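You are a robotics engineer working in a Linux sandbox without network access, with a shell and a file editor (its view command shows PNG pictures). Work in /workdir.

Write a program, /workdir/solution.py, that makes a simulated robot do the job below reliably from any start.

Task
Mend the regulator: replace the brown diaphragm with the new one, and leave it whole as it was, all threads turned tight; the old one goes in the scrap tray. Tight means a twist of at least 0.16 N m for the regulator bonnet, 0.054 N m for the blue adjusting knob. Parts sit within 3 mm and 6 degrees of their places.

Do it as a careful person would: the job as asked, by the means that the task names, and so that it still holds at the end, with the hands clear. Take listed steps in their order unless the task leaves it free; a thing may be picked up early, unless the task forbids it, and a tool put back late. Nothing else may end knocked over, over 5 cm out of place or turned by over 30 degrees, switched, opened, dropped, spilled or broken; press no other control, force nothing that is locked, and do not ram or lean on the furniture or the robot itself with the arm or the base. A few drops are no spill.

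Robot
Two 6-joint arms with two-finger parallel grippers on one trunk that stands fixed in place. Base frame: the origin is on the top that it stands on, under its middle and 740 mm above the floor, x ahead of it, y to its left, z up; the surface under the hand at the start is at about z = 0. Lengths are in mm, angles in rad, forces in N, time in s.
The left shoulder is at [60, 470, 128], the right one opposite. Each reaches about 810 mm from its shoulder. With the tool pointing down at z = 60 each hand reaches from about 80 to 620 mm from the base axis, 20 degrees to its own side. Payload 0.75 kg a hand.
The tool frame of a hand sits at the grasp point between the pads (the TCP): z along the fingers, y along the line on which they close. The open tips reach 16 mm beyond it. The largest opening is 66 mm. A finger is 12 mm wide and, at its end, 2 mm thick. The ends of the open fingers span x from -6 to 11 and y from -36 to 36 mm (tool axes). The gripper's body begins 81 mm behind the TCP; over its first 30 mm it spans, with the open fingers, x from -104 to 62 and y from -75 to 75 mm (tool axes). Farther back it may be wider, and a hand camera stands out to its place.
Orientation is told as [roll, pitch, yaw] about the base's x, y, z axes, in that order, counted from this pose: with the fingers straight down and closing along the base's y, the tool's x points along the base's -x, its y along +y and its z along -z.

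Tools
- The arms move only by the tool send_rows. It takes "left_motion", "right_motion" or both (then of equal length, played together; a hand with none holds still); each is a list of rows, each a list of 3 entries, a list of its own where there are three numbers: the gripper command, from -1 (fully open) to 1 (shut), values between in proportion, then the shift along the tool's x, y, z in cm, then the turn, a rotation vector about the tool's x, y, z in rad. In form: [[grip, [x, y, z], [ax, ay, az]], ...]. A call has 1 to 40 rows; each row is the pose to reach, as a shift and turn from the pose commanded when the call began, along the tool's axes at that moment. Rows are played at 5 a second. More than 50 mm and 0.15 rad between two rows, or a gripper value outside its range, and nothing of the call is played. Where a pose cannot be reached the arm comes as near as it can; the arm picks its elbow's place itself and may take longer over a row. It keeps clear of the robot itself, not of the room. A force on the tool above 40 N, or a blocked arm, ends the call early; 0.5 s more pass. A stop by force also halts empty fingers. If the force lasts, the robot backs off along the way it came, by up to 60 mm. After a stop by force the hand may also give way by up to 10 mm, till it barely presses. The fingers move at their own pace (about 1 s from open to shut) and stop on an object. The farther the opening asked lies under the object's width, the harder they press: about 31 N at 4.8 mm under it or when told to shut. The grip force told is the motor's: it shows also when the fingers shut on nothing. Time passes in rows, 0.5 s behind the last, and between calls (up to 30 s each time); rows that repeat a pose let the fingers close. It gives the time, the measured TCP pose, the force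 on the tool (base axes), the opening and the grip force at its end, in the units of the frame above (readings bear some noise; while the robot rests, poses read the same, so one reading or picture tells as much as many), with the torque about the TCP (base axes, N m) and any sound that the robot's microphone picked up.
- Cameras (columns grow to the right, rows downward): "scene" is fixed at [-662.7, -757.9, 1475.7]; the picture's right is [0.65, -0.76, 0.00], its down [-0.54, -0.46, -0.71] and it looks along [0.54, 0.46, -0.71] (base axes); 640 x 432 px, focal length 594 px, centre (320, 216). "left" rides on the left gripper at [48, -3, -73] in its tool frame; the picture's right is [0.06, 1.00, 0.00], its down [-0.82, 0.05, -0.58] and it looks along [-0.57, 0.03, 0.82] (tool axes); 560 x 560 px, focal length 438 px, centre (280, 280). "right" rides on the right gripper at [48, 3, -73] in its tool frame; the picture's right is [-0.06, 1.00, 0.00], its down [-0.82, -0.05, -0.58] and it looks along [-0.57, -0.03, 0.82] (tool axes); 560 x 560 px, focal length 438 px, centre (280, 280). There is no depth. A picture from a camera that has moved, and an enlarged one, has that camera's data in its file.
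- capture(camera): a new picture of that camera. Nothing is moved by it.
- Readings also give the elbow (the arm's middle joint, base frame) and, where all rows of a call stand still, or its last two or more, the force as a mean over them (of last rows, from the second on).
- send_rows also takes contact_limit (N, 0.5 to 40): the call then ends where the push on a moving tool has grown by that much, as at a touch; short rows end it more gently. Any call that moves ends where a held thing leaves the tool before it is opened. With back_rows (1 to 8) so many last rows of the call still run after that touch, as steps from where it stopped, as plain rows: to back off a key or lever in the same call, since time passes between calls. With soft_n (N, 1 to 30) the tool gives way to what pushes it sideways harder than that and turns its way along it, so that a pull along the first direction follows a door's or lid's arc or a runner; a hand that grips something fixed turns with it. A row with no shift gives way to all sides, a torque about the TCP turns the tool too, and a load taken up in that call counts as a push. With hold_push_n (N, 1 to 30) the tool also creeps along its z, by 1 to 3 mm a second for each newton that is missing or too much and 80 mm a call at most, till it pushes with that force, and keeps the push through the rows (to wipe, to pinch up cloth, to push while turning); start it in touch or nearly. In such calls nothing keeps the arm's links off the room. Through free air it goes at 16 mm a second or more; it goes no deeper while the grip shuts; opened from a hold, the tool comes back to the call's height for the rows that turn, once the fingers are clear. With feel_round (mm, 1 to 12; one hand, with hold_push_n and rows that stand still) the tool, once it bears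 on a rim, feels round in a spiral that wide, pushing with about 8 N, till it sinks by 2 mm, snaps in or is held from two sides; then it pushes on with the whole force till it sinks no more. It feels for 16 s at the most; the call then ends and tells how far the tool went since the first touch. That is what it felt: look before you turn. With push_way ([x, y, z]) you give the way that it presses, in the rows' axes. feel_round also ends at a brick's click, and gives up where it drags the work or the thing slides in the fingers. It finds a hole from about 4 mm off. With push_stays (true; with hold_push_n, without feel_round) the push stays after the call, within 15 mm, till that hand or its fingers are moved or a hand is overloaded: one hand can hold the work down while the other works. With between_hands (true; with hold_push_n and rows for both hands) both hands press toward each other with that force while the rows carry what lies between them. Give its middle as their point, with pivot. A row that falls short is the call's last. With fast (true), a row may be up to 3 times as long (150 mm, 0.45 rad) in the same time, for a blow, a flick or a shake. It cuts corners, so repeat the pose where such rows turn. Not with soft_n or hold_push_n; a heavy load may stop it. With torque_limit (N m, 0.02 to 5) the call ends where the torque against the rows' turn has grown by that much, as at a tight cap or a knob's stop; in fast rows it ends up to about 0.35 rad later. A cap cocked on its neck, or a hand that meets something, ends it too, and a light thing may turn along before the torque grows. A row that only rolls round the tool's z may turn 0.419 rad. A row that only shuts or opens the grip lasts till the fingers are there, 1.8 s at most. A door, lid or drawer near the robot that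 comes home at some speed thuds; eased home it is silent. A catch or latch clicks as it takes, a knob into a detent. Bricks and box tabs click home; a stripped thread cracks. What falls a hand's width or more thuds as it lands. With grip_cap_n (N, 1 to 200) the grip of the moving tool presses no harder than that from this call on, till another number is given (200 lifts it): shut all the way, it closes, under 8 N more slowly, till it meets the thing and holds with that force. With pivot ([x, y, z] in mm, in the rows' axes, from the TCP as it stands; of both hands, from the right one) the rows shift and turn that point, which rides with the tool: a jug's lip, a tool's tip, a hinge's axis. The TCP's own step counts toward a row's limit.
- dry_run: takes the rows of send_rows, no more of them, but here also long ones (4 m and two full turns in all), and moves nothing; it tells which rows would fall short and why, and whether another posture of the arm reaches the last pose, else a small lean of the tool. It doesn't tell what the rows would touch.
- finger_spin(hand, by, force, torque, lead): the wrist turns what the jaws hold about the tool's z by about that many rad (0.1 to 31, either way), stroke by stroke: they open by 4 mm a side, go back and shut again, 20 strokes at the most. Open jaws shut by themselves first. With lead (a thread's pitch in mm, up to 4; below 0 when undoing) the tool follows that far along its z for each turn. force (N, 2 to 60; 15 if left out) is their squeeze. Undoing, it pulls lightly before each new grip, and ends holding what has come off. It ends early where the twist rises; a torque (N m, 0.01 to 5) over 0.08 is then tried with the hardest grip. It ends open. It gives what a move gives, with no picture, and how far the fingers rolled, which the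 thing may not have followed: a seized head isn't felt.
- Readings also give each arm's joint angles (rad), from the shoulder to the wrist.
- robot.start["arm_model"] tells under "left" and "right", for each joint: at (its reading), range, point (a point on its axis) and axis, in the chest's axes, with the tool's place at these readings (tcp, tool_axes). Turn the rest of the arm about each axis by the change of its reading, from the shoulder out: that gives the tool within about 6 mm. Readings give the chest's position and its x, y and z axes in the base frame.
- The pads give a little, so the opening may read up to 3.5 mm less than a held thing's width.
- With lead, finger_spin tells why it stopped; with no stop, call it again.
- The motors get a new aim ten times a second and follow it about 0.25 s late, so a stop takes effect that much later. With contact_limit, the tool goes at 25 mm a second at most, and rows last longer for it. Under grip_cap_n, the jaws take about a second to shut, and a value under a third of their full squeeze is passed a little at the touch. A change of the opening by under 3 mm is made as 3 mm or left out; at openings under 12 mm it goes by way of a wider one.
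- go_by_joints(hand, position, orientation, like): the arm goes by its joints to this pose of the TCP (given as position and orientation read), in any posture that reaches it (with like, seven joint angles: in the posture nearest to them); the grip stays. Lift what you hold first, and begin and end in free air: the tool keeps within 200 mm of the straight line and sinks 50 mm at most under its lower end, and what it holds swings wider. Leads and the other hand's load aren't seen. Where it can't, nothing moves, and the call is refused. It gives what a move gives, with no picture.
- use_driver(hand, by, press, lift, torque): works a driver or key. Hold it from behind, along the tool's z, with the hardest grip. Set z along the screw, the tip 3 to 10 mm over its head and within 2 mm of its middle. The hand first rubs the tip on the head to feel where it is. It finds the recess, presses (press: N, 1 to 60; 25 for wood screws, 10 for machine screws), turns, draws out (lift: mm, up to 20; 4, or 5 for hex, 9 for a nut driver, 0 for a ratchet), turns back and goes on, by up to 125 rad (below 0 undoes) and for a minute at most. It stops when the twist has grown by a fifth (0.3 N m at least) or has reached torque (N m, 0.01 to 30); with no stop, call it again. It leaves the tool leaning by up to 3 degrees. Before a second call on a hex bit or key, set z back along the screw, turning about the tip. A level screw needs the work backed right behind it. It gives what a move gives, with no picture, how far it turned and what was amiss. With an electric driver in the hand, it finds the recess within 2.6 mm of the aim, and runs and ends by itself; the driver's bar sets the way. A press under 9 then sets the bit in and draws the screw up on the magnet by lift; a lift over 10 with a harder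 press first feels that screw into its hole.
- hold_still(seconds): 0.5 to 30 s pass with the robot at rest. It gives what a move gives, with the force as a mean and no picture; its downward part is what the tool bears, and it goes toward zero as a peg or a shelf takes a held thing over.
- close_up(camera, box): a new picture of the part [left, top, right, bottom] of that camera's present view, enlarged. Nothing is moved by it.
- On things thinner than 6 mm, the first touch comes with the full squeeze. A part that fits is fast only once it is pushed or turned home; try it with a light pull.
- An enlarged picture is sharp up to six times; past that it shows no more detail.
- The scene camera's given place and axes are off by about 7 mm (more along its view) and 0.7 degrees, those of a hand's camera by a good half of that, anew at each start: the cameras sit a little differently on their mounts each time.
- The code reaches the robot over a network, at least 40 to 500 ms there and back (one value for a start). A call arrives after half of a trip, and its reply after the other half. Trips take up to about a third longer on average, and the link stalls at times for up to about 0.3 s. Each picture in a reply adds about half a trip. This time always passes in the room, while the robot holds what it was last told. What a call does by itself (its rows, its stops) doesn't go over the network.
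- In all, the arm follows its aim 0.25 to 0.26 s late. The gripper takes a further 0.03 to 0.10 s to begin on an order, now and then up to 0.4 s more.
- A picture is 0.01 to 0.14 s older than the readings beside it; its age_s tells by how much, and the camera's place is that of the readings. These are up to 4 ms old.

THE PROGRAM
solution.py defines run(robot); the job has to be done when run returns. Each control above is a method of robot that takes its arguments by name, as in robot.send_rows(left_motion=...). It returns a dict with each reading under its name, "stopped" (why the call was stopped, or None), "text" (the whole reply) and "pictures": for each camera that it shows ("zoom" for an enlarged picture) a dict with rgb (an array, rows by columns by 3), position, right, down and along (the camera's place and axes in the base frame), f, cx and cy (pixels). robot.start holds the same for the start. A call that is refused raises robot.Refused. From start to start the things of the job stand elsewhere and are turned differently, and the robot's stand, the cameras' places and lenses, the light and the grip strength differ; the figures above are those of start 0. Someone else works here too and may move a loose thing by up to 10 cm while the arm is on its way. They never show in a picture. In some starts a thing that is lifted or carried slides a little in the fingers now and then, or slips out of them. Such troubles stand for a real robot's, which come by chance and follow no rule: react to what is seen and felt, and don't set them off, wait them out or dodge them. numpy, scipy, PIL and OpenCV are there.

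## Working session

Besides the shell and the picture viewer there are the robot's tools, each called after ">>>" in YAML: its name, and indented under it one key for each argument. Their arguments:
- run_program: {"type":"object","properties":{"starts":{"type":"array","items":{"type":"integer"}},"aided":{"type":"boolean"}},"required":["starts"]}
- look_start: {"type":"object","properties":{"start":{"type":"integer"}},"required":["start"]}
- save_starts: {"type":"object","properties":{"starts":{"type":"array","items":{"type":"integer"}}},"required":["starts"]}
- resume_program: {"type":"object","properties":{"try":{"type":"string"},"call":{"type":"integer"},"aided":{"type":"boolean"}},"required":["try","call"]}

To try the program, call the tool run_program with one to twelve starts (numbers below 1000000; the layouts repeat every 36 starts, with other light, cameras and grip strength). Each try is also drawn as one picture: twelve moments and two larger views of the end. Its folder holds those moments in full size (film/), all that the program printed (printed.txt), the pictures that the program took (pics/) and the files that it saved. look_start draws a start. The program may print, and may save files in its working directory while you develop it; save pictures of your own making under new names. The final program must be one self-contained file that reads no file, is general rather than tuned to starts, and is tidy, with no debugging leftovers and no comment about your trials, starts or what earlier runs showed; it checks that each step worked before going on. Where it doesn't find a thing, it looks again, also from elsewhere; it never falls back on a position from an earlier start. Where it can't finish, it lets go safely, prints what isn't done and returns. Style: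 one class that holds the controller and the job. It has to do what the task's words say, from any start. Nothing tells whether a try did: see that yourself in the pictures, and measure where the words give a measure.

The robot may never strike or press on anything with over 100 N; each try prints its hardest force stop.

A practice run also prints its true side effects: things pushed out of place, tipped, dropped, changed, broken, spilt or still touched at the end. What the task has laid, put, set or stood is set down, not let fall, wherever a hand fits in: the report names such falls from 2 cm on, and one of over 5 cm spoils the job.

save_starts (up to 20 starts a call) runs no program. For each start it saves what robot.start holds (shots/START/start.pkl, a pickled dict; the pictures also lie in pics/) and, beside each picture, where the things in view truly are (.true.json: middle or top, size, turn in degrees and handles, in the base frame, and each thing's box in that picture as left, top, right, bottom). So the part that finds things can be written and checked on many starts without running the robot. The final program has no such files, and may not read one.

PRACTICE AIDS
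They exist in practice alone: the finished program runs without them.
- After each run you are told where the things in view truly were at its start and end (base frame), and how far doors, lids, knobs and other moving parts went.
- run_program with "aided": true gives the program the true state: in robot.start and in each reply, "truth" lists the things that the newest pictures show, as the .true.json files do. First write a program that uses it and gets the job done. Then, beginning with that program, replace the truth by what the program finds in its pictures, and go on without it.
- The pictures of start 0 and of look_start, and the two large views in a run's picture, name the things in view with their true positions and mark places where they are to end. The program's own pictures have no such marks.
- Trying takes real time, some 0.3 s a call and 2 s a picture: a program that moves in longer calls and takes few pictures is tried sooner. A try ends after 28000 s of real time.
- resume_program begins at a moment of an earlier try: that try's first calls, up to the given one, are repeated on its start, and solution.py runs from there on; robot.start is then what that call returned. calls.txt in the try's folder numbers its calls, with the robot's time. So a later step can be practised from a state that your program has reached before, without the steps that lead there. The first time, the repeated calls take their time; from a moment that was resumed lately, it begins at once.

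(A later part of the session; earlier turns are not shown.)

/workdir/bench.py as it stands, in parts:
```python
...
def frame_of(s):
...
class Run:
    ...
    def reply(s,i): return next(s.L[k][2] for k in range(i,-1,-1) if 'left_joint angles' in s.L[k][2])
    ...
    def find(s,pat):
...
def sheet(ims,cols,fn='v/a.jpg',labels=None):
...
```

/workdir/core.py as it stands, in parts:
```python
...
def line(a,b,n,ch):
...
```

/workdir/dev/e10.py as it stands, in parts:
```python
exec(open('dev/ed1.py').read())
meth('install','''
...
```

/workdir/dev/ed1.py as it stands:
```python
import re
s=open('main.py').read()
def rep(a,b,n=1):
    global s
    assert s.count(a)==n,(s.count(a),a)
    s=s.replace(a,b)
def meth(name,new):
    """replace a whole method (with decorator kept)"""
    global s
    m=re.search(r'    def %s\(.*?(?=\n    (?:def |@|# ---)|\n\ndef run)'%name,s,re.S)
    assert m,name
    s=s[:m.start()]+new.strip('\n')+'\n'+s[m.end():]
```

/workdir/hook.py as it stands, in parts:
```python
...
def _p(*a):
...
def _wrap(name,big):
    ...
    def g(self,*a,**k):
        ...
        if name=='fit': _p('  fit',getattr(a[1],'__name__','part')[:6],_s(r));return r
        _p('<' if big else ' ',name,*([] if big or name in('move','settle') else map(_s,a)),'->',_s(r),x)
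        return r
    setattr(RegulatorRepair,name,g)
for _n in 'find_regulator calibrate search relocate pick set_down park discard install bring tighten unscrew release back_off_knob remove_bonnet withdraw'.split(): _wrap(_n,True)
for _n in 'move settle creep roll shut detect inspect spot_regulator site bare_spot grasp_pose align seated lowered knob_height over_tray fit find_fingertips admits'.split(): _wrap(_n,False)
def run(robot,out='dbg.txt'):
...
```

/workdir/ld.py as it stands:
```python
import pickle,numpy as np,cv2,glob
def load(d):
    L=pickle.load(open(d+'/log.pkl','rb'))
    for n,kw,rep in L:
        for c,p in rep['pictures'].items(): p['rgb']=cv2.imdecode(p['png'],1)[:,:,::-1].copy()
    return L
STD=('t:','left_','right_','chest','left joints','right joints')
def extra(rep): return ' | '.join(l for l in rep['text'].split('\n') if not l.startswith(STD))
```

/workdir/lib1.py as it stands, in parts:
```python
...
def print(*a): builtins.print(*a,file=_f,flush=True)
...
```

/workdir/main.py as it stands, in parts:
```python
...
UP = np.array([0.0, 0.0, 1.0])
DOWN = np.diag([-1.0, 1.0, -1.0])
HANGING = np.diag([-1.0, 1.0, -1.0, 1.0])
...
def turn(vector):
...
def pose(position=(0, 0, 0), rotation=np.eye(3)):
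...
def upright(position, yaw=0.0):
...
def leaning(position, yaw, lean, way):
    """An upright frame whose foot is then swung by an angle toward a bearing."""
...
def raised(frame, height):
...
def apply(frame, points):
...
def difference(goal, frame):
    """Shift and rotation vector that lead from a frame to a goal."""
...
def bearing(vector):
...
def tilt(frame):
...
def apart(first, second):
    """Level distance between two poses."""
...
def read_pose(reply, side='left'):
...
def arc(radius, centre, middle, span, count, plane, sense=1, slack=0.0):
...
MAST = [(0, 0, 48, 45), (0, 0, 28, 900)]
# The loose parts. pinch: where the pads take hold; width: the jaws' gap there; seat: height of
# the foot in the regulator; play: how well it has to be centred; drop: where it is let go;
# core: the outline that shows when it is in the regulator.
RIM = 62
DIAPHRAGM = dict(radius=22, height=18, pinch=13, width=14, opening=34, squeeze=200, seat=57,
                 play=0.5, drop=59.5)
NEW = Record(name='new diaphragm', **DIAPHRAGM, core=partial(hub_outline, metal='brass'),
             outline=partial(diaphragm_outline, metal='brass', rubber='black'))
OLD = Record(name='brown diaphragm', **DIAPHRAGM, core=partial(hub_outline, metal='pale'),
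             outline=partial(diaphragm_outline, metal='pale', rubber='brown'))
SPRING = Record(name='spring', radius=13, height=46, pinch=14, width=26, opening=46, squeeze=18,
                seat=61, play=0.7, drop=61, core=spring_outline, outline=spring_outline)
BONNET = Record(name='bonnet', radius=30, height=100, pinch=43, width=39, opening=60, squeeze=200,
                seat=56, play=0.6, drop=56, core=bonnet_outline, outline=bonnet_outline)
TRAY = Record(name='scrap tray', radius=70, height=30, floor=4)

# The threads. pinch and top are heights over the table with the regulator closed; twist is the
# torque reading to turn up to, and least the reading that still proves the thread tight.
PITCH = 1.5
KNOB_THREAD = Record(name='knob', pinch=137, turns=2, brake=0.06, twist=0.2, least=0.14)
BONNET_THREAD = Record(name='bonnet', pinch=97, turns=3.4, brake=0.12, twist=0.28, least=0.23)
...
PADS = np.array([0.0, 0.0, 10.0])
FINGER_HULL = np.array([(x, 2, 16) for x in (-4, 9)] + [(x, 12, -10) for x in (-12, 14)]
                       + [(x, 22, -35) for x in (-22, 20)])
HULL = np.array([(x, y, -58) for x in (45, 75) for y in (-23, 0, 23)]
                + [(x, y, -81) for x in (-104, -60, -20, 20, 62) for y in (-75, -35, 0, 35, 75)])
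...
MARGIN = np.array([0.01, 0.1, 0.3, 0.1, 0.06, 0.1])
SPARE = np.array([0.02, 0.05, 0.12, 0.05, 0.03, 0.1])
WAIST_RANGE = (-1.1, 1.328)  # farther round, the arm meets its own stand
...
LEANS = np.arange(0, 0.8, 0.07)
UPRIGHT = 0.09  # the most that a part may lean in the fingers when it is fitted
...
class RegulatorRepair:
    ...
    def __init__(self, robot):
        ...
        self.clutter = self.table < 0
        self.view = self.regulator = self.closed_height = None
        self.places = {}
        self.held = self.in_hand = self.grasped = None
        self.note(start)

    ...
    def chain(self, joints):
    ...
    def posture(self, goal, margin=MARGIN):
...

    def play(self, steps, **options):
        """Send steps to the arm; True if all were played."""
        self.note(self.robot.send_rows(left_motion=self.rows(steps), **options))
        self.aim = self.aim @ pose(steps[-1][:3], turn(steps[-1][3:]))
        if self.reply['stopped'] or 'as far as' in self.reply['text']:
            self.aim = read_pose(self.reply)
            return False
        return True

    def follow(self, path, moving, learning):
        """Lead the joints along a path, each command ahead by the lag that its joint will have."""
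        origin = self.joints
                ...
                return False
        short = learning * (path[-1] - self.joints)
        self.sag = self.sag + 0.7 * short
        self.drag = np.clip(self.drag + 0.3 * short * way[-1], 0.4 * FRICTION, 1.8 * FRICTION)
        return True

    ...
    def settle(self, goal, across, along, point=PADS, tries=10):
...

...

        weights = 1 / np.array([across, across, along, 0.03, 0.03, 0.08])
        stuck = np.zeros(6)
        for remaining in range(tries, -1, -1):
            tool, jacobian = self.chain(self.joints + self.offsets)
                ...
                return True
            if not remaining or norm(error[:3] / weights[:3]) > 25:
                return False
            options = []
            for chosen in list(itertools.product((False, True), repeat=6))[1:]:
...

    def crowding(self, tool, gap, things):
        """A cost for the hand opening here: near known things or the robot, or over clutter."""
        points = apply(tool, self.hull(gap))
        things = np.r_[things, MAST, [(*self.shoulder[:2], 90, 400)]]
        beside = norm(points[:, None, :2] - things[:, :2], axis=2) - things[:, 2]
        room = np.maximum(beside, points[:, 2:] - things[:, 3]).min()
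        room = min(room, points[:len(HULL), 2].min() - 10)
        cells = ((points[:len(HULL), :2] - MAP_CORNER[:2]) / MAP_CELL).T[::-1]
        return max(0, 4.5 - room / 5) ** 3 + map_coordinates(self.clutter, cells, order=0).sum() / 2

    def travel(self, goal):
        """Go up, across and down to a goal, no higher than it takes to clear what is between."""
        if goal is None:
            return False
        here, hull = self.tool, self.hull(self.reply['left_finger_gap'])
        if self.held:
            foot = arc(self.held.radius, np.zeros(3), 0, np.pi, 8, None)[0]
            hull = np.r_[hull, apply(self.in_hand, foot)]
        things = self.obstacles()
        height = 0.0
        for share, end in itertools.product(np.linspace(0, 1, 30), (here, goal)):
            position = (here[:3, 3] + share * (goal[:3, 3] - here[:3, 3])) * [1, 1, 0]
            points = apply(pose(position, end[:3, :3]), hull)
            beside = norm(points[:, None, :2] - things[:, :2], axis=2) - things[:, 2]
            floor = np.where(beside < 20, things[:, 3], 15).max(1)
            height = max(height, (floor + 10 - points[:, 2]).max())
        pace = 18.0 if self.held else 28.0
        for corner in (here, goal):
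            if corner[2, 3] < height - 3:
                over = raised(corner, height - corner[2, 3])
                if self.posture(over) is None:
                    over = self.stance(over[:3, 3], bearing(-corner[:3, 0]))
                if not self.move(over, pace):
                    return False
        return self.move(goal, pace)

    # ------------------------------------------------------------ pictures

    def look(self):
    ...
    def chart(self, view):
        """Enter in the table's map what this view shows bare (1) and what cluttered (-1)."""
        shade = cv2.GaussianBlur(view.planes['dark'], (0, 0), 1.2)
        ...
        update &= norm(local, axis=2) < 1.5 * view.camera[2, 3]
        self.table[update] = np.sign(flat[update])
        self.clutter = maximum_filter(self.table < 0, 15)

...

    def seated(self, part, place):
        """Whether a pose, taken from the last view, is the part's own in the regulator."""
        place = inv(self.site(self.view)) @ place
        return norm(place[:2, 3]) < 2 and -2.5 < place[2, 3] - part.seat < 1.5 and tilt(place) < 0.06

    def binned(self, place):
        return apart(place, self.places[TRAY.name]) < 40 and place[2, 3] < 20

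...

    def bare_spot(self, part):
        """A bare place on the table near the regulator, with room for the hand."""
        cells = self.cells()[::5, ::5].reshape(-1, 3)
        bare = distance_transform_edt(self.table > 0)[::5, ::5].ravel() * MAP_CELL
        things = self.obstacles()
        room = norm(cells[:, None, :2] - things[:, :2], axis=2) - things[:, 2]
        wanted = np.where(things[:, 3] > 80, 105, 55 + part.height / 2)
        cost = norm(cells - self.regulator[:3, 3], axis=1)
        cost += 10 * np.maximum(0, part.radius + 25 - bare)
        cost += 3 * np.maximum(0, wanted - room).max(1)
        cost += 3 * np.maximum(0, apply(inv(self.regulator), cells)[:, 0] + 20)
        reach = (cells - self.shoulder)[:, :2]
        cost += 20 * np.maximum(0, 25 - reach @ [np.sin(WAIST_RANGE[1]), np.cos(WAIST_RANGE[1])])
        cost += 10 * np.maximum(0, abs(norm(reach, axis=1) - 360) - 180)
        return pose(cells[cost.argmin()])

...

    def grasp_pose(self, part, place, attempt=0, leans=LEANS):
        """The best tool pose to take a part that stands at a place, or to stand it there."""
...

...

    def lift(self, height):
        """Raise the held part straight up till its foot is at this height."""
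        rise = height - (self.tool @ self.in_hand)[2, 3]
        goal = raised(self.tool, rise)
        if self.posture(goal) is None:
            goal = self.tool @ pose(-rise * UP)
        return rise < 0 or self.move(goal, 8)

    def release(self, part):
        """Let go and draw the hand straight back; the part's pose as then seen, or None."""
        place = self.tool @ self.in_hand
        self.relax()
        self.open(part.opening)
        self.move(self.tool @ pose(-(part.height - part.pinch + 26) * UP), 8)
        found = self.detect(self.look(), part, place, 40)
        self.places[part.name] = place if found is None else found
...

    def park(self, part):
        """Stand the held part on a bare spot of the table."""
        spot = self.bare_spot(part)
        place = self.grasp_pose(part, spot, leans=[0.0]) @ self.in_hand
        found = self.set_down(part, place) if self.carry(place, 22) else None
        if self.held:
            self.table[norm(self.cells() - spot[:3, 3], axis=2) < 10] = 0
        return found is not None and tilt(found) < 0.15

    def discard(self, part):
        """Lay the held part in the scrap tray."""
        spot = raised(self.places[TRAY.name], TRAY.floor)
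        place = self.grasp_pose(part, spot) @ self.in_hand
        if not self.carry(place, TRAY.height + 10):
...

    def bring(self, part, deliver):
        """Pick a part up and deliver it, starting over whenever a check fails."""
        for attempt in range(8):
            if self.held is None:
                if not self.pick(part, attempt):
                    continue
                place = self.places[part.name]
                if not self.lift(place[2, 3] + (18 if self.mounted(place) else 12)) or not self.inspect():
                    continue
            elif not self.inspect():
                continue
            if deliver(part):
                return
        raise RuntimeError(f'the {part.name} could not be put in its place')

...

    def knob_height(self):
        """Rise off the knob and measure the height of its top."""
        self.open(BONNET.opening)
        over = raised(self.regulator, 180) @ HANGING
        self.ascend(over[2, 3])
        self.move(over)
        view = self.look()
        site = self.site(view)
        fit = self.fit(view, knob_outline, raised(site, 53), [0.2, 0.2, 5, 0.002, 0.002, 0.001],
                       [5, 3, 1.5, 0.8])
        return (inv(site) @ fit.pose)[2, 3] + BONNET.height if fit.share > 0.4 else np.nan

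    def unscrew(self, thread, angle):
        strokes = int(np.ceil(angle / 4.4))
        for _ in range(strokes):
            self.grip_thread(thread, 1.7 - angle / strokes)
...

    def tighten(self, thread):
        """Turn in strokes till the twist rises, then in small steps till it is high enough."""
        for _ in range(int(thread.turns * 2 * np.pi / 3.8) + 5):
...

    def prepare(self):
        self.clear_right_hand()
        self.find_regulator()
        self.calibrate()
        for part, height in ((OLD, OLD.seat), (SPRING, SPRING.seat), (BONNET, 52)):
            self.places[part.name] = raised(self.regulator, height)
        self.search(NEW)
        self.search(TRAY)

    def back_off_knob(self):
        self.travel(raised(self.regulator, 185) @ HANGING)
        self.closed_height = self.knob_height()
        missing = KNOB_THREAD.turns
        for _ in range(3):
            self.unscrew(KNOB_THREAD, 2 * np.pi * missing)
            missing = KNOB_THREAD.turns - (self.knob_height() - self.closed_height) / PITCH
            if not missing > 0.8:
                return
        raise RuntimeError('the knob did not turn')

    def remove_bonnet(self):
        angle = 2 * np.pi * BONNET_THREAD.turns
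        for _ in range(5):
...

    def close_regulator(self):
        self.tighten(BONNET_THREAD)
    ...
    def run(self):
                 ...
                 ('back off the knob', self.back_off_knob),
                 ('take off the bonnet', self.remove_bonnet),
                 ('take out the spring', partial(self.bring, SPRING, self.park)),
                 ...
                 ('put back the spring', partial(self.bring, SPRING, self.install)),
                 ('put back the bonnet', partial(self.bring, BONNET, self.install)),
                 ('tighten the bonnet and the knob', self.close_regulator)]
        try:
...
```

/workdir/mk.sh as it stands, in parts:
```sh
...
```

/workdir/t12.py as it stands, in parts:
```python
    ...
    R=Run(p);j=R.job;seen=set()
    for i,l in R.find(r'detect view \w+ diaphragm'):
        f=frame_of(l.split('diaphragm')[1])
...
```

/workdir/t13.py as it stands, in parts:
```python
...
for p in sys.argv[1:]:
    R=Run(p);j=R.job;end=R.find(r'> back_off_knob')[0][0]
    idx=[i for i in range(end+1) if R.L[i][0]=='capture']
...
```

```bash
cd /workdir && cat > dev/e11.py <<'EOF'
exec(open('dev/ed1.py').read())
rep('''FINGER_HULL = np.array([(x, 2, 16) for x in (-4, 9)] + [(x, 12, -10) for x in (-12, 14)]
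                       + [(x, 22, -35) for x in (-22, 20)])''',
'''FINGER_HULL = np.array([(-4, 2, 16), (9, 2, 16), (-12, 12, -10), (14, 12, -10), (-22, 22, -35),
                        (20, 22, -35), (-35, 0, -58), (-35, 30, -58), (25, 30, -58)])''')
rep('''        self.places = {}
''','''        self.places, self.blocked, self.bumps = {}, [], 0
''')
meth('play','''
    def play(self, steps, **options):
        """Send steps to the arm; True if all were played."""
        self.note(self.robot.send_rows(left_motion=self.rows(steps), **options))
        self.aim = self.aim @ pose(steps[-1][:3], turn(steps[-1][3:]))
        if self.reply['stopped'] or 'as far as' in self.reply['text']:
            self.aim = read_pose(self.reply)
            self.bumps += 'force on the tool' in self.reply['text']
            return False
        return True
''')
rep('''        short = learning * (path[-1] - self.joints)
        self.sag = self.sag + 0.7 * short
''','''        short = learning * np.clip(path[-1] - self.joints, -0.007, 0.007)
        self.sag = np.clip(self.sag + 0.7 * short, -0.018, 0.018)
''')
rep('''            if not remaining or norm(error[:3] / weights[:3]) > 25:
                return False
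''','''            distances.append(norm(error[:3] / weights[:3]))
            if not remaining or distances[-1] > 25 or min(distances[-3:]) > 3:
                return False
''')
rep('''        stuck = np.zeros(6)
''','''        stuck, distances = np.zeros(6), [0.0]
''')
meth('travel','''
    def travel(self, goal):
        """Go up, across and down to a goal, no higher than it takes to clear what is between."""
        end = self.posture(goal)
        if end is None:
            return False
        here, hull = self.tool, self.hull(self.reply['left_finger_gap'])
        if self.held:
            foot = arc(self.held.radius, np.zeros(3), 0, np.pi, 8, None)[0]
            hull = np.r_[hull, apply(self.in_hand, foot)]
        things = self.obstacles()
        height = 0.0
        for position, joints in zip(np.linspace(here[:3, 3], goal[:3, 3], 30),
                                    np.linspace(self.joints + self.offsets, end, 30)):
            points = apply(pose(position * [1, 1, 0], self.chain(joints)[0][:3, :3]), hull)
            beside = norm(points[:, None, :2] - things[:, :2], axis=2) - things[:, 2]
            floor = np.where(beside < 20, things[:, 3], 15).max(1)
            height = max(height, (floor + 10 + 30 * self.bumps - points[:, 2]).max())
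        pace = 18.0 if self.held else 28.0
        for corner in (here, goal):
            if corner[2, 3] < height - 3:
                over = raised(corner, height - corner[2, 3])
                if self.posture(over) is None:
                    over = self.stance(over[:3, 3], bearing(-corner[:3, 0]))
                if not self.move(over, pace):
                    return False
        return self.move(goal, pace)
''')
meth('seated','''
    def seated(self, part, place):
        """Whether a pose, taken from the last view, is the part's own in the regulator."""
        place = inv(self.site(self.view)) @ place
        level = -2.5 < place[2, 3] - part.seat < part.proud and tilt(place) < 0.06
        return level and norm(place[:2, 3]) < 2
''')
rep("play=0.5, drop=59.5)","proud=1.5, play=0.5, drop=59.5)")
rep("seat=61, play=0.7, drop=61,","seat=61, proud=3, play=0.7, drop=61,")
rep("seat=56, play=0.6, drop=56,","seat=56, proud=3, play=0.6, drop=56,")
rep('''# the foot in the regulator; play: how well it has to be centred; drop: where it is let go;
# core: the outline that shows when it is in the regulator.''','''# the foot in the regulator; proud: how much higher it may seem to sit; play: how well it has to
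# be centred; drop: where it is let go; core: the outline that shows when it is in the regulator.''')
meth('bare_spot','''
    def bare_spot(self, part):
        """A bare place on the table, within easy reach and with room for the hand."""
        cells = self.cells()[::5, ::5].reshape(-1, 3)
        bare = distance_transform_edt(self.table > 0)[::5, ::5].ravel() * MAP_CELL
        things = self.obstacles()
        room = norm(cells[:, None, :2] - things[:, :2], axis=2) - things[:, 2]
        wanted = np.where(things[:, 3] > 80, 105, 50 + part.height / 2)
        reach = (cells - self.shoulder)[:, :2]
        inside = reach @ [np.sin(WAIST_RANGE[1]), np.cos(WAIST_RANGE[1])]
        lacks = [(10, part.radius + 25 - bare), (1.5, 85 - bare), (4, (wanted - room).max(1)),
                 (20, 30 - inside), (10, abs(norm(reach, axis=1) - 360) - 165)]
        cost = sum(weight * np.maximum(0, lack) for weight, lack in lacks)
        return pose(cells[(cost + 0.25 * norm(cells - self.regulator[:3, 3], axis=1)).argmin()])
''')
meth('grasp_pose','''
    def grasp_pose(self, part, place, leans=LEANS):
        """The best tool pose to take a part that stands at a place, or to stand it there."""
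        grip = self.in_hand if self.held else pose(PADS, DOWN)
        point = apply(place, (0 if self.held else part.pinch) * UP)
        outward = bearing(point - self.shoulder)
        if self.mounted(place):
            options = [(bearing(self.regulator[:3, 0]) + roll, 0.0, abs(roll))
                       for roll in (0, -0.8, 0.8)]
        else:
            options = [(outward + roll, lean, 2 * abs(roll) + 80 * lean + 15 * (lean > UPRIGHT))
                       for roll in np.arange(-2.7, 2.8, 0.3) for lean in leans]
        things, tools = self.obstacles((part, TRAY) if self.binned(place) else (part,)), []
        for yaw, lean, cost in options:
            rise = (part.radius if self.held else 8) * np.sin(lean)
            tool = leaning(point + rise * UP, yaw, lean, yaw) @ inv(grip)
            cost += 25 * sum(norm(difference(tool, tried) / [30, 30, 30, 0.7, 0.7, 0.7]) < 1
                             for tried in self.blocked)
            tools.append((cost + self.crowding(tool, part.opening, things), tool))
        for _, tool in sorted(tools, key=lambda option: option[0]):
            ends = (tool, tool @ pose(-(part.height - part.pinch + 30) * UP))
            reachable = all(self.posture(end, MARGIN + SPARE) is not None for end in ends)
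            if reachable and self.admits(tool):
                return tool
        raise RuntimeError(f'the place for the {part.name} is out of reach')
''')
meth('pick','''
    def pick(self, part):
        """Take hold of a part, looking at it anew on the way down; False if that fails."""
        self.open(part.opening)
        place = self.places[part.name]
        grasp = self.grasp_pose(part, place)
        above = part.height - part.pinch + 24
        if not self.travel(grasp @ pose(-above * UP)):
            self.blocked.append(grasp)
            return False
        for back in (above, 0, 0):
            found = self.detect(self.look(), part, place, 40)
            if found is None or (back == 0 and apart(found, place) > 6):
                self.move(self.tool @ pose(-(above - back) * UP), 12)
                self.relocate(part)
                return False
            shift = apply(found, part.pinch * UP) - apply(place, part.pinch * UP)
            place = self.places[part.name] = found
            grasp = pose(shift) @ grasp
            if norm(shift) > 15:
                return False
            if back:
                self.settle(grasp @ pose(-back * UP), 2.0, 3.0)
                self.move(raised(grasp, 2), 8)
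            elif self.settle(grasp, 1.1, 1.4, tries=0):
                break
            if not self.settle(grasp, 0.9, 1.2) and not self.settle(grasp, 2.0, 2.0, tries=0):
                break
        if self.settle(grasp, 2.0, 2.0, tries=0):
            self.shut(part.squeeze)
            if self.take(part, place):
                return self.lift(place[2, 3] + (18 if self.mounted(place) else 12))
        self.blocked.append(grasp)
        self.move(grasp @ pose(-above * UP), 8)
        return False
''')
meth('bring','''
    def bring(self, part, deliver):
        """Pick a part up and deliver it, starting over whenever a check fails."""
        for _ in range(8):
            if self.bumps > 2:
                raise RuntimeError('the hand keeps running into something')
            if self.held is None:
                screwed = part is BONNET and self.mounted(self.places[part.name])
                if not (self.unscrew_bonnet() if screwed else self.pick(part)):
                    continue
            if self.inspect() and deliver(part):
                return
        raise RuntimeError(f'the {part.name} could not be put in its place')
''')
rep('''    def remove_bonnet(self):''','''    def remove_bonnet_(self):''')
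meth('remove_bonnet_','''
    def close_bonnet(self):
        """Screw the bonnet on; where it comes tight too high, it is taken off and set on anew."""
        for _ in range(3):
            self.bring(BONNET, self.install)
            tight = self.tighten(BONNET_THREAD)
            rise = self.knob_height() - self.open_height
            if tight and not rise > 1.2:
                return
            self.places[BONNET.name] = raised(self.regulator, CLOSED + max(0.0, rise))
        raise RuntimeError('the bonnet did not come tight')
''')
rep('''    def tighten(self, thread):''','''    def unscrew_bonnet(self):
        """Turn the bonnet off its thread and lift it over the spring."""
        angle = 2 * np.pi * (BONNET.seat - self.places[BONNET.name][2, 3]) / PITCH + 4.4
        for _ in range(5):
            self.unscrew(BONNET_THREAD, max(angle, 2.0))
            before = self.tool
            self.move(raised(before, 7) @ upright([0, 0, 0], -0.15), 2)
            rise = self.tool[2, 3] - before[2, 3]
            if rise > 4:
                self.places[BONNET.name] = raised(self.regulator, BONNET.seat + rise)
                taken = self.take(BONNET, self.places[BONNET.name])
                return taken and self.lift(SPRING.seat + SPRING.height + 8)
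            self.move(before, 2)
            angle = 4.0
        raise RuntimeError('the bonnet did not come off')

    def tighten(self, thread):''')
rep('''                self.relax()
                return
        raise RuntimeError(f'the {thread.name} did not come tight')
''','''                self.relax()
                return True
        return False
''')
rep('''"""Turn in strokes till the twist rises, then in small steps till it is high enough."""''',
    '''"""Turn in strokes till the twist rises, then in small steps; True once it is enough."""''')
meth('back_off_knob','''
    def back_off_knob(self):
        self.travel(raised(self.regulator, 185) @ HANGING)
        self.closed_height = self.knob_height()
        missing = KNOB_THREAD.turns
        for _ in range(3):
            self.unscrew(KNOB_THREAD, 2 * np.pi * missing)
            self.open_height = self.knob_height()
            missing = KNOB_THREAD.turns - (self.open_height - self.closed_height) / PITCH
            if missing < 0.8:
                return
        raise RuntimeError('the knob did not turn')
''')
meth('close_regulator','''
    def close_knob(self):
        for _ in range(2):
            if self.tighten(KNOB_THREAD) and abs(self.knob_height() - self.closed_height) < 1.2:
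                return
        raise RuntimeError('the knob did not come tight at its former height')
''')
meth('knob_height','''
    def knob_height(self):
        """Rise off the knob and measure the height of its top."""
        self.open(BONNET.opening)
        self.ascend(180)
        for height, yaw in ((180, 0.0), (195, 0.7), (195, -0.7), (220, 0.0)):
            self.move(raised(self.regulator, height) @ upright([0, 0, 0], yaw) @ HANGING)
            view = self.look()
            site = self.site(view)
            fit = self.fit(view, knob_outline, raised(site, 53), [0.3, 0.3, 5, 0.002, 0.002, 0.001],
                           [5, 3, 1.5, 0.8])
            if fit.share > 0.5:
                return (inv(site) @ fit.pose)[2, 3] + BONNET.height
        raise RuntimeError('the knob is not to be seen on the regulator')
''')
rep("if tight and not rise > 1.2:","if tight and rise < 1.2:")
rep("self.view = self.regulator = self.closed_height = None","self.view = self.regulator = self.closed_height = self.open_height = None")
rep("(BONNET, 52)):","(BONNET, CLOSED)):")
rep("PITCH = 1.5\n","PITCH, CLOSED = 1.5, 52\n")
rep("# The threads. pinch and top are heights over the table with the regulator closed; twist is the\n# torque reading to turn up to, and least the reading that still proves the thread tight.",
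    "# The threads, and the height of the bonnet's foot when it is tight. pinch is a height over the\n# table; brake is the twist that ends a stroke, twist the reading to turn up to, and least the\n# reading that still proves the thread tight.")
rep('''('take off the bonnet', self.remove_bonnet),''','''('take off the bonnet', partial(self.bring, BONNET, self.park)),''')
rep('''                 ('put back the bonnet', partial(self.bring, BONNET, self.install)),
                 ('tighten the bonnet and the knob', self.close_regulator)]''','''                 ('put back and tighten the bonnet', self.close_bonnet),
                 ('tighten the knob', self.close_knob)]''')
meth('lift','''
    def lift(self, height):
        """Raise the held part till its foot is at this height; it is let go if it sticks."""
        rise = max(0.0, height - (self.tool @ self.in_hand)[2, 3])
        goal = raised(self.tool, rise)
        if self.posture(goal) is None:
            goal = self.tool @ pose(-rise * UP)
        self.move(goal, 8)
        if self.held and self.gripping(self.held.width) and self.tool[2, 3] < goal[2, 3] - 8:
            self.release(self.held)
        return self.held is not None
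''')
open('main.py','w').write(s)
EOF
python3 dev/e11.py && sed -i "s/back_off_knob remove_bonnet withdraw/back_off_knob unscrew_bonnet close_bonnet close_knob withdraw/" hook.py && sh mk.sh && grep -n "attempt" main.py; cat > t14.py <<'EOF'
from bench import *
import sys
ims=[];lab=[]
for p in sys.argv[1:]:
    R=Run(p);j=R.job;end=R.find(r'> back_off_knob')[0][0]
    idx=[i for i in range(end+1) if R.L[i][0]=='capture']
    for i in idx[1:]: j.chart(R.view(i))
    im=np.uint8(np.dstack([127+100*j.table]*3))
    px=lambda q:tuple(np.int32((np.array(q[:2])-MAP_CORNER[:2])/MAP_CELL))
    for part,n in((NEW,'new diaphragm'),(TRAY,'scrap tray')):
        j.places[part.name]=frame_of([l for i,l in R.find('detect view '+n+'.*-> <') if i<=end][-1].split('->')[1])
    cv2.circle(im,px(j.shoulder),5,(255,0,0),-1)
    cv2.line(im,px(j.shoulder),px(j.shoulder+900*np.array([np.cos(1.328),-np.sin(1.328),0])),(255,0,0),1)
    for part,col in((BONNET,(255,0,0)),(SPRING,(0,160,0)),(NEW,(0,0,255))):
        j.held=part;s=j.places[part.name]=j.bare_spot(part);cv2.circle(im,px(s[:3,3]),part.radius//2,col,2)
    ims.append(np.ascontiguousarray(im.transpose(1,0,2)[::-1,::-1])[40:]);lab.append(p)
sheet(ims,4 if len(ims)>3 else len(ims),labels=lab)
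EOF
python3 t14.py 033_start17 033_start9 033_start4 033_start6 030_start2 027_start3 026_start8 027_start5
```

```text
(no output)
```

View /workdir/v/a.jpg

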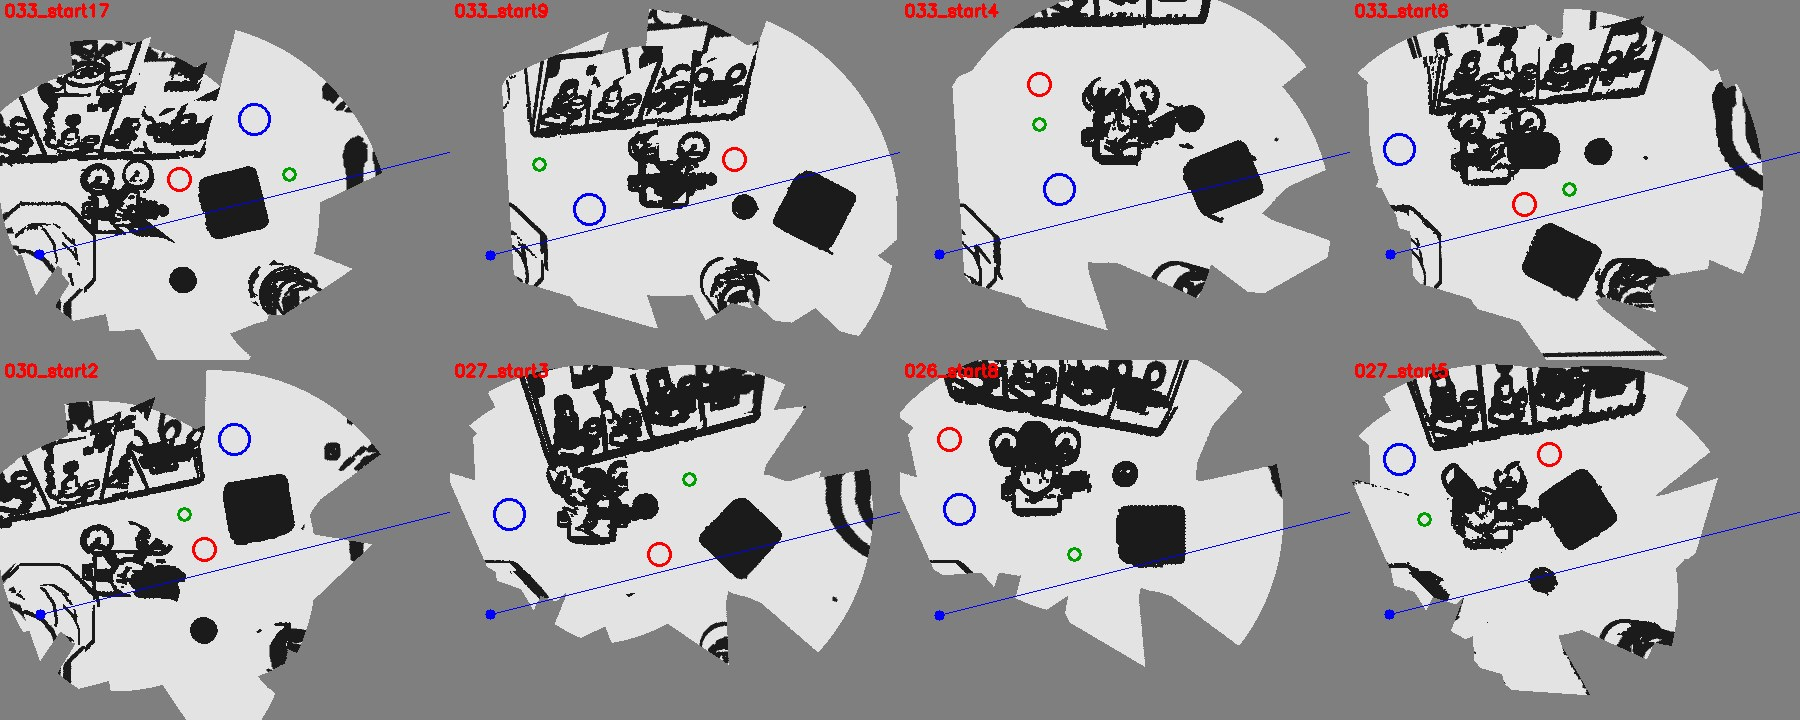

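```bash
cd /workdir && cat > dev/e12.py <<'EOF'
exec(open('dev/ed1.py').read())
rep("    def bare_spot(self, part):\n        \"\"\"A bare place on the table, within easy reach and with room for the hand.\"\"\"",
    "    def bare_spots(self, part):\n        \"\"\"The best bare places on the table within easy reach, each with a cost.\"\"\"")
rep('''        return pose(cells[(cost + 0.25 * norm(cells - self.regulator[:3, 3], axis=1)).argmin()])
''','''        cost += 0.25 * norm(cells - self.regulator[:3, 3], axis=1)
        for _ in range(12):
            best = cost.argmin()
            yield cost[best] / 5, pose(cells[best])
            cost[norm(cells - cells[best], axis=1) < 35] = np.inf
''')
meth('crowding','''
    def crowding(self, tool, gap, things):
        """A cost for the hand opening here: near known things or the robot, or over clutter."""
        points = apply(tool, self.hull(gap))
        things = np.r_[things, MAST, [(*self.shoulder[:2], 90, 400)]]
        beside = norm(points[:, None, :2] - things[:, :2], axis=2) - things[:, 2]
        room = np.maximum(beside, points[:, 2:] - things[:, 3]).min()
        body = points[:len(HULL)]
        cells = ((body[:, :2] - MAP_CORNER[:2]) / MAP_CELL).T[::-1]
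        over = map_coordinates(self.clutter, cells, order=0) * np.where(body[:, 2] < 60, 3, 0.5)
        return max(0, 4.5 - min(room, body[:, 2].min() - 10) / 5) ** 3 + over.sum()
''')
meth('grasp_pose','''
    def grasps(self, part, place, leans=LEANS):
        """Tool poses to take a part at a place, or to stand it there, each with a cost."""
        grip = self.in_hand if self.held else pose(PADS, DOWN)
        point = apply(place, (0 if self.held else part.pinch) * UP)
        outward = bearing(point - self.shoulder)
        if self.mounted(place):
            options = [(bearing(self.regulator[:3, 0]) + roll, 0.0, abs(roll))
                       for roll in (0, -0.8, 0.8)]
        else:
            options = [(outward + roll, lean, 2 * abs(roll) + 80 * lean + 15 * (lean > UPRIGHT))
                       for roll in np.arange(-2.7, 2.8, 0.3) for lean in leans]
        things = self.obstacles((part, TRAY) if self.binned(place) else (part,))
        for yaw, lean, cost in options:
            rise = (part.radius if self.held else 8) * np.sin(lean)
            tool = leaning(point + rise * UP, yaw, lean, yaw) @ inv(grip)
            cost += 25 * sum(norm(difference(tool, tried) / [30, 30, 30, 0.7, 0.7, 0.7]) < 1
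                             for tried in self.blocked)
            yield cost + self.crowding(tool, part.opening, things), tool

    def choose(self, part, grasps):
        """The cheapest of these tool poses that the arm reaches and can draw back from."""
        for _, tool in sorted(grasps, key=lambda option: option[0]):
            ends = (tool, tool @ pose(-(part.height - part.pinch + 30) * UP))
            reachable = all(self.posture(end, MARGIN + SPARE) is not None for end in ends)
            if reachable and self.admits(tool):
                return tool
        raise RuntimeError(f'the place for the {part.name} is out of reach')
''')
rep("grasp = self.grasp_pose(part, place)","grasp = self.choose(part, self.grasps(part, place))")
rep("place = self.grasp_pose(part, spot) @ self.in_hand","place = self.choose(part, self.grasps(part, spot)) @ self.in_hand")
meth('park','''
    def park(self, part):
        """Stand the held part on a bare spot of the table."""
        grasps = [(cost + more, tool) for cost, spot in self.bare_spots(part)
                  for more, tool in self.grasps(part, spot, leans=[0.0])]
        place = self.choose(part, grasps) @ self.in_hand
        found = self.set_down(part, place) if self.carry(place, 22) else None
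        if self.held:
            self.table[norm(self.cells() - place[:3, 3], axis=2) < 10] = 0
        return found is not None and tilt(found) < 0.15
''')
open('main.py','w').write(s)
EOF
python3 dev/e12.py && python3 - <<'EOF'
s=open('/workdir/hook.py').read()
s=s.replace("site bare_spot grasp_pose","site choose")
s=s.replace("_p('<' if big else ' ',name,*([] if big or name in('move','settle') else map(_s,a))","_p('<' if big else ' ',name,*([] if big or name in('move','settle','choose') else map(_s,a))")
open('/workdir/hook.py','w').write(s)
s=open('/workdir/t14.py').read()
a=s.index("        j.held=part;");b=s.index("    ims.append")
s=s[:a]+'''        j.held=part;j.admits=lambda t:True
        j.in_hand=inv(leaning([0,0,part.pinch],0,0.66*(part is NEW),0)@inv(pose(PADS,DOWN)))
        G=[(c+m,t) for c,spot in j.bare_spots(part) for m,t in j.grasps(part,spot,leans=[0.])];tool=j.choose(part,G)
        s=j.places[part.name]=tool@j.in_hand;cv2.circle(im,px(s[:3,3]),part.radius//2,col,2)
        print(p,part.name,s[:2,3].round(),'crowd %.1f'%j.crowding(tool,part.opening,j.obstacles()))
        for q in apply(tool,j.hull(part.opening)): cv2.circle(im,px(q),2 if q[2]<60 else 1,col,-1)
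'''+s[b:]
open('/workdir/t14.py','w').write(s)
EOF
sh mk.sh; time python3 t14.py 033_start17 033_start9 033_start4 033_start6 030_start2 027_start3 026_start8 027_start5 | paste - - -
```

```text
033_start17 bonnet [330.  40.] crowd 1.5	033_start17 spring [220. -30.] crowd 2.5	033_start17 new diaphragm [210. 190.] crowd 50.0
033_start9 bonnet [150. 270.] crowd 2.0	033_start9 spring [240. 370.] crowd 4.0	033_start9 new diaphragm [220. 340.] crowd 21.1
033_start4 bonnet [190. 230.] crowd 1.5	033_start4 spring [360. 270.] crowd 1.0	033_start4 new diaphragm [300. 310.] crowd 13.0
033_start6 bonnet [270. 450.] crowd 1.0	033_start6 spring [190. 110.] crowd 5.0	033_start6 new diaphragm [410. 460.] crowd 13.5
030_start2 bonnet [410.  80.] crowd 3.0	030_start2 spring [260. 180.] crowd 7.5	030_start2 new diaphragm [260. 220.] crowd 23.5
027_start3 bonnet [260. 430.] crowd 1.5	027_start3 spring [180. 120.] crowd 4.0	027_start3 new diaphragm [400. 430.] crowd 13.5
026_start8 bonnet [270. 430.] crowd 1.0	026_start8 spring [180. 200.] crowd 2.5	026_start8 new diaphragm [410. 450.] crowd 13.0
027_start5 bonnet [370. 450.] crowd 4.5	027_start5 spring [250. 400.] crowd 5.5	027_start5 new diaphragm [220. -30.] crowd 18.5
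real	0m7.808s
user	0m7.726s
sys	0m0.353s
```

View /workdir/v/a.jpg

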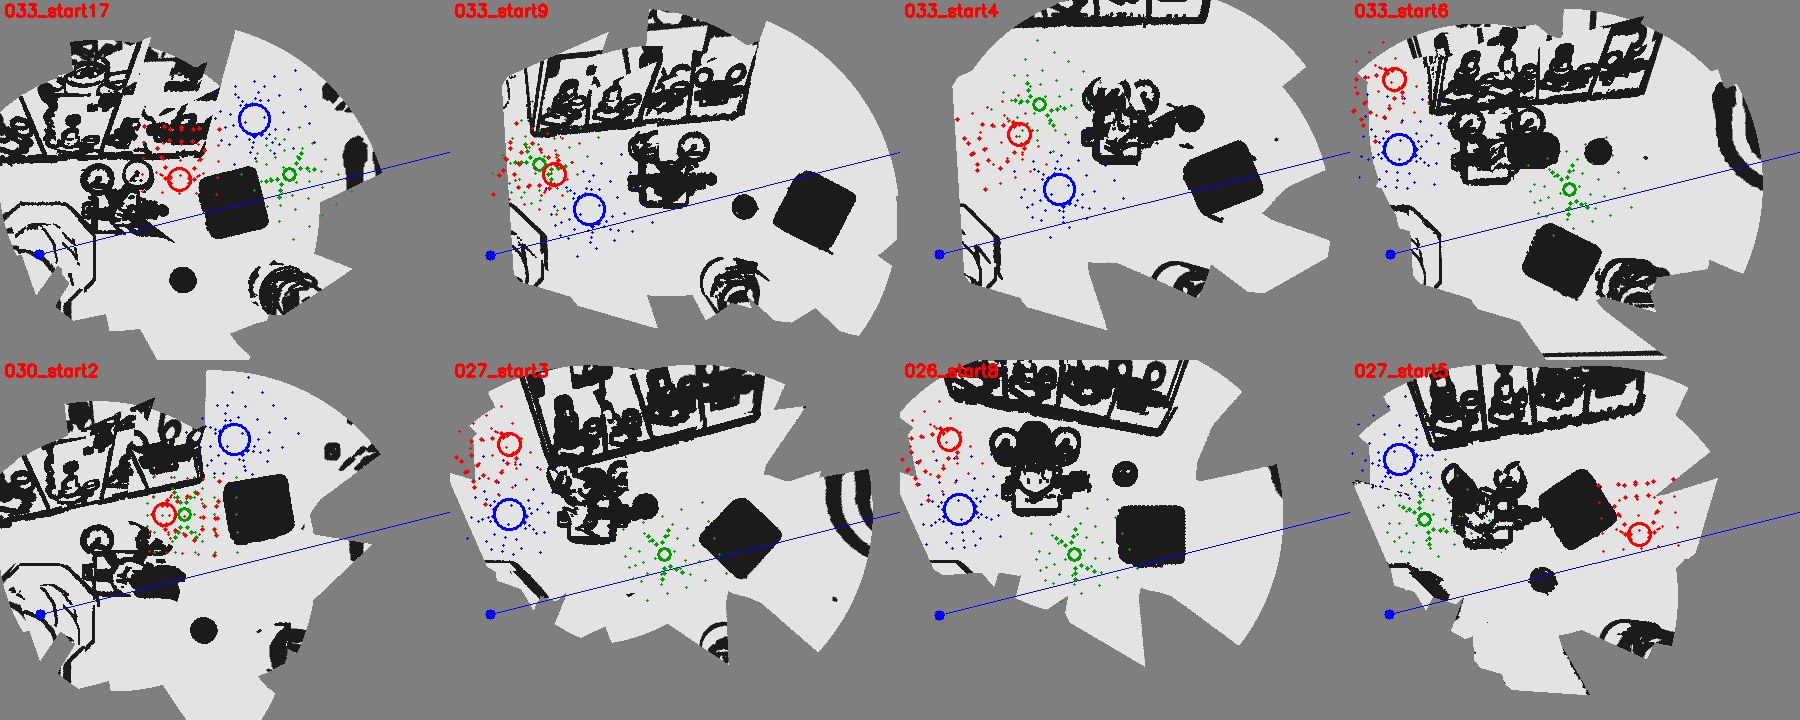

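```bash
cd /workdir && cat > dev/e13.py <<'EOF'
exec(open('dev/ed1.py').read())
rep('''        """Enter in the table's map what this view shows bare (1) and what cluttered (-1)."""''',
    '''        """Add this view's votes to the table's map: above 0 is bare, below 0 is cluttered."""''')
rep("self.table[update] = np.sign(flat[update])","self.table[update] += np.where(flat[update] > 0, 1, -1.6)")
rep('''                 (20, 30 - inside), (10, abs(norm(reach, axis=1) - 360) - 165)]''',
'''                 (20, part.radius + 20 - room.min(1)), (20, 30 - inside),
                 (10, abs(norm(reach, axis=1) - 360) - 165)]''')
meth('search','''
    def search(self, part, views=()):
        """Survey the table for a part; a second view from aside tells it from a picture of it."""
        last = self.places.pop(part.name, None)
        for view in itertools.chain(views, self.survey(last)):
            found = self.detect(view, part, pose(self.underfoot(view)), 220)
            if found is None:
                continue
            for yaw in bearing(found[:3, 3] - self.shoulder) + np.array([0.6, -0.6, 0.0]):
                tool = self.vantage(found[:3, 3], 400, yaw)
                if tool is not None and apart(tool, view.tool) > 50 and self.move(tool):
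                    again = self.detect(self.look(), part, found, 40)
                    if again is not None and apart(again, found) < (35 if part is TRAY else 8):
                        self.places[part.name] = again
                        return
                    break
        raise RuntimeError(f'the {part.name} was not found')
''')
meth('prepare','''
    def prepare(self):
        """Find everything; a new diaphragm that takes a leaning hand is first stood closer."""
        self.clear_right_hand()
        self.find_regulator()
        self.calibrate()
        views = list(self.survey())
        for view in views:
            self.chart(view)
        self.search(TRAY, views)
        self.search(NEW, views)
        grasp = self.choose(NEW, self.grasps(NEW, self.places[NEW.name]))
        for part, height in ((OLD, OLD.seat), (SPRING, SPRING.seat), (BONNET, CLOSED)):
            self.places[part.name] = raised(self.regulator, height)
        if tilt(grasp) > UPRIGHT:
            self.bring(NEW, self.park)
''')
open('main.py','w').write(s)
EOF
python3 dev/e13.py; sh mk.sh
```

```text
(no output)
```

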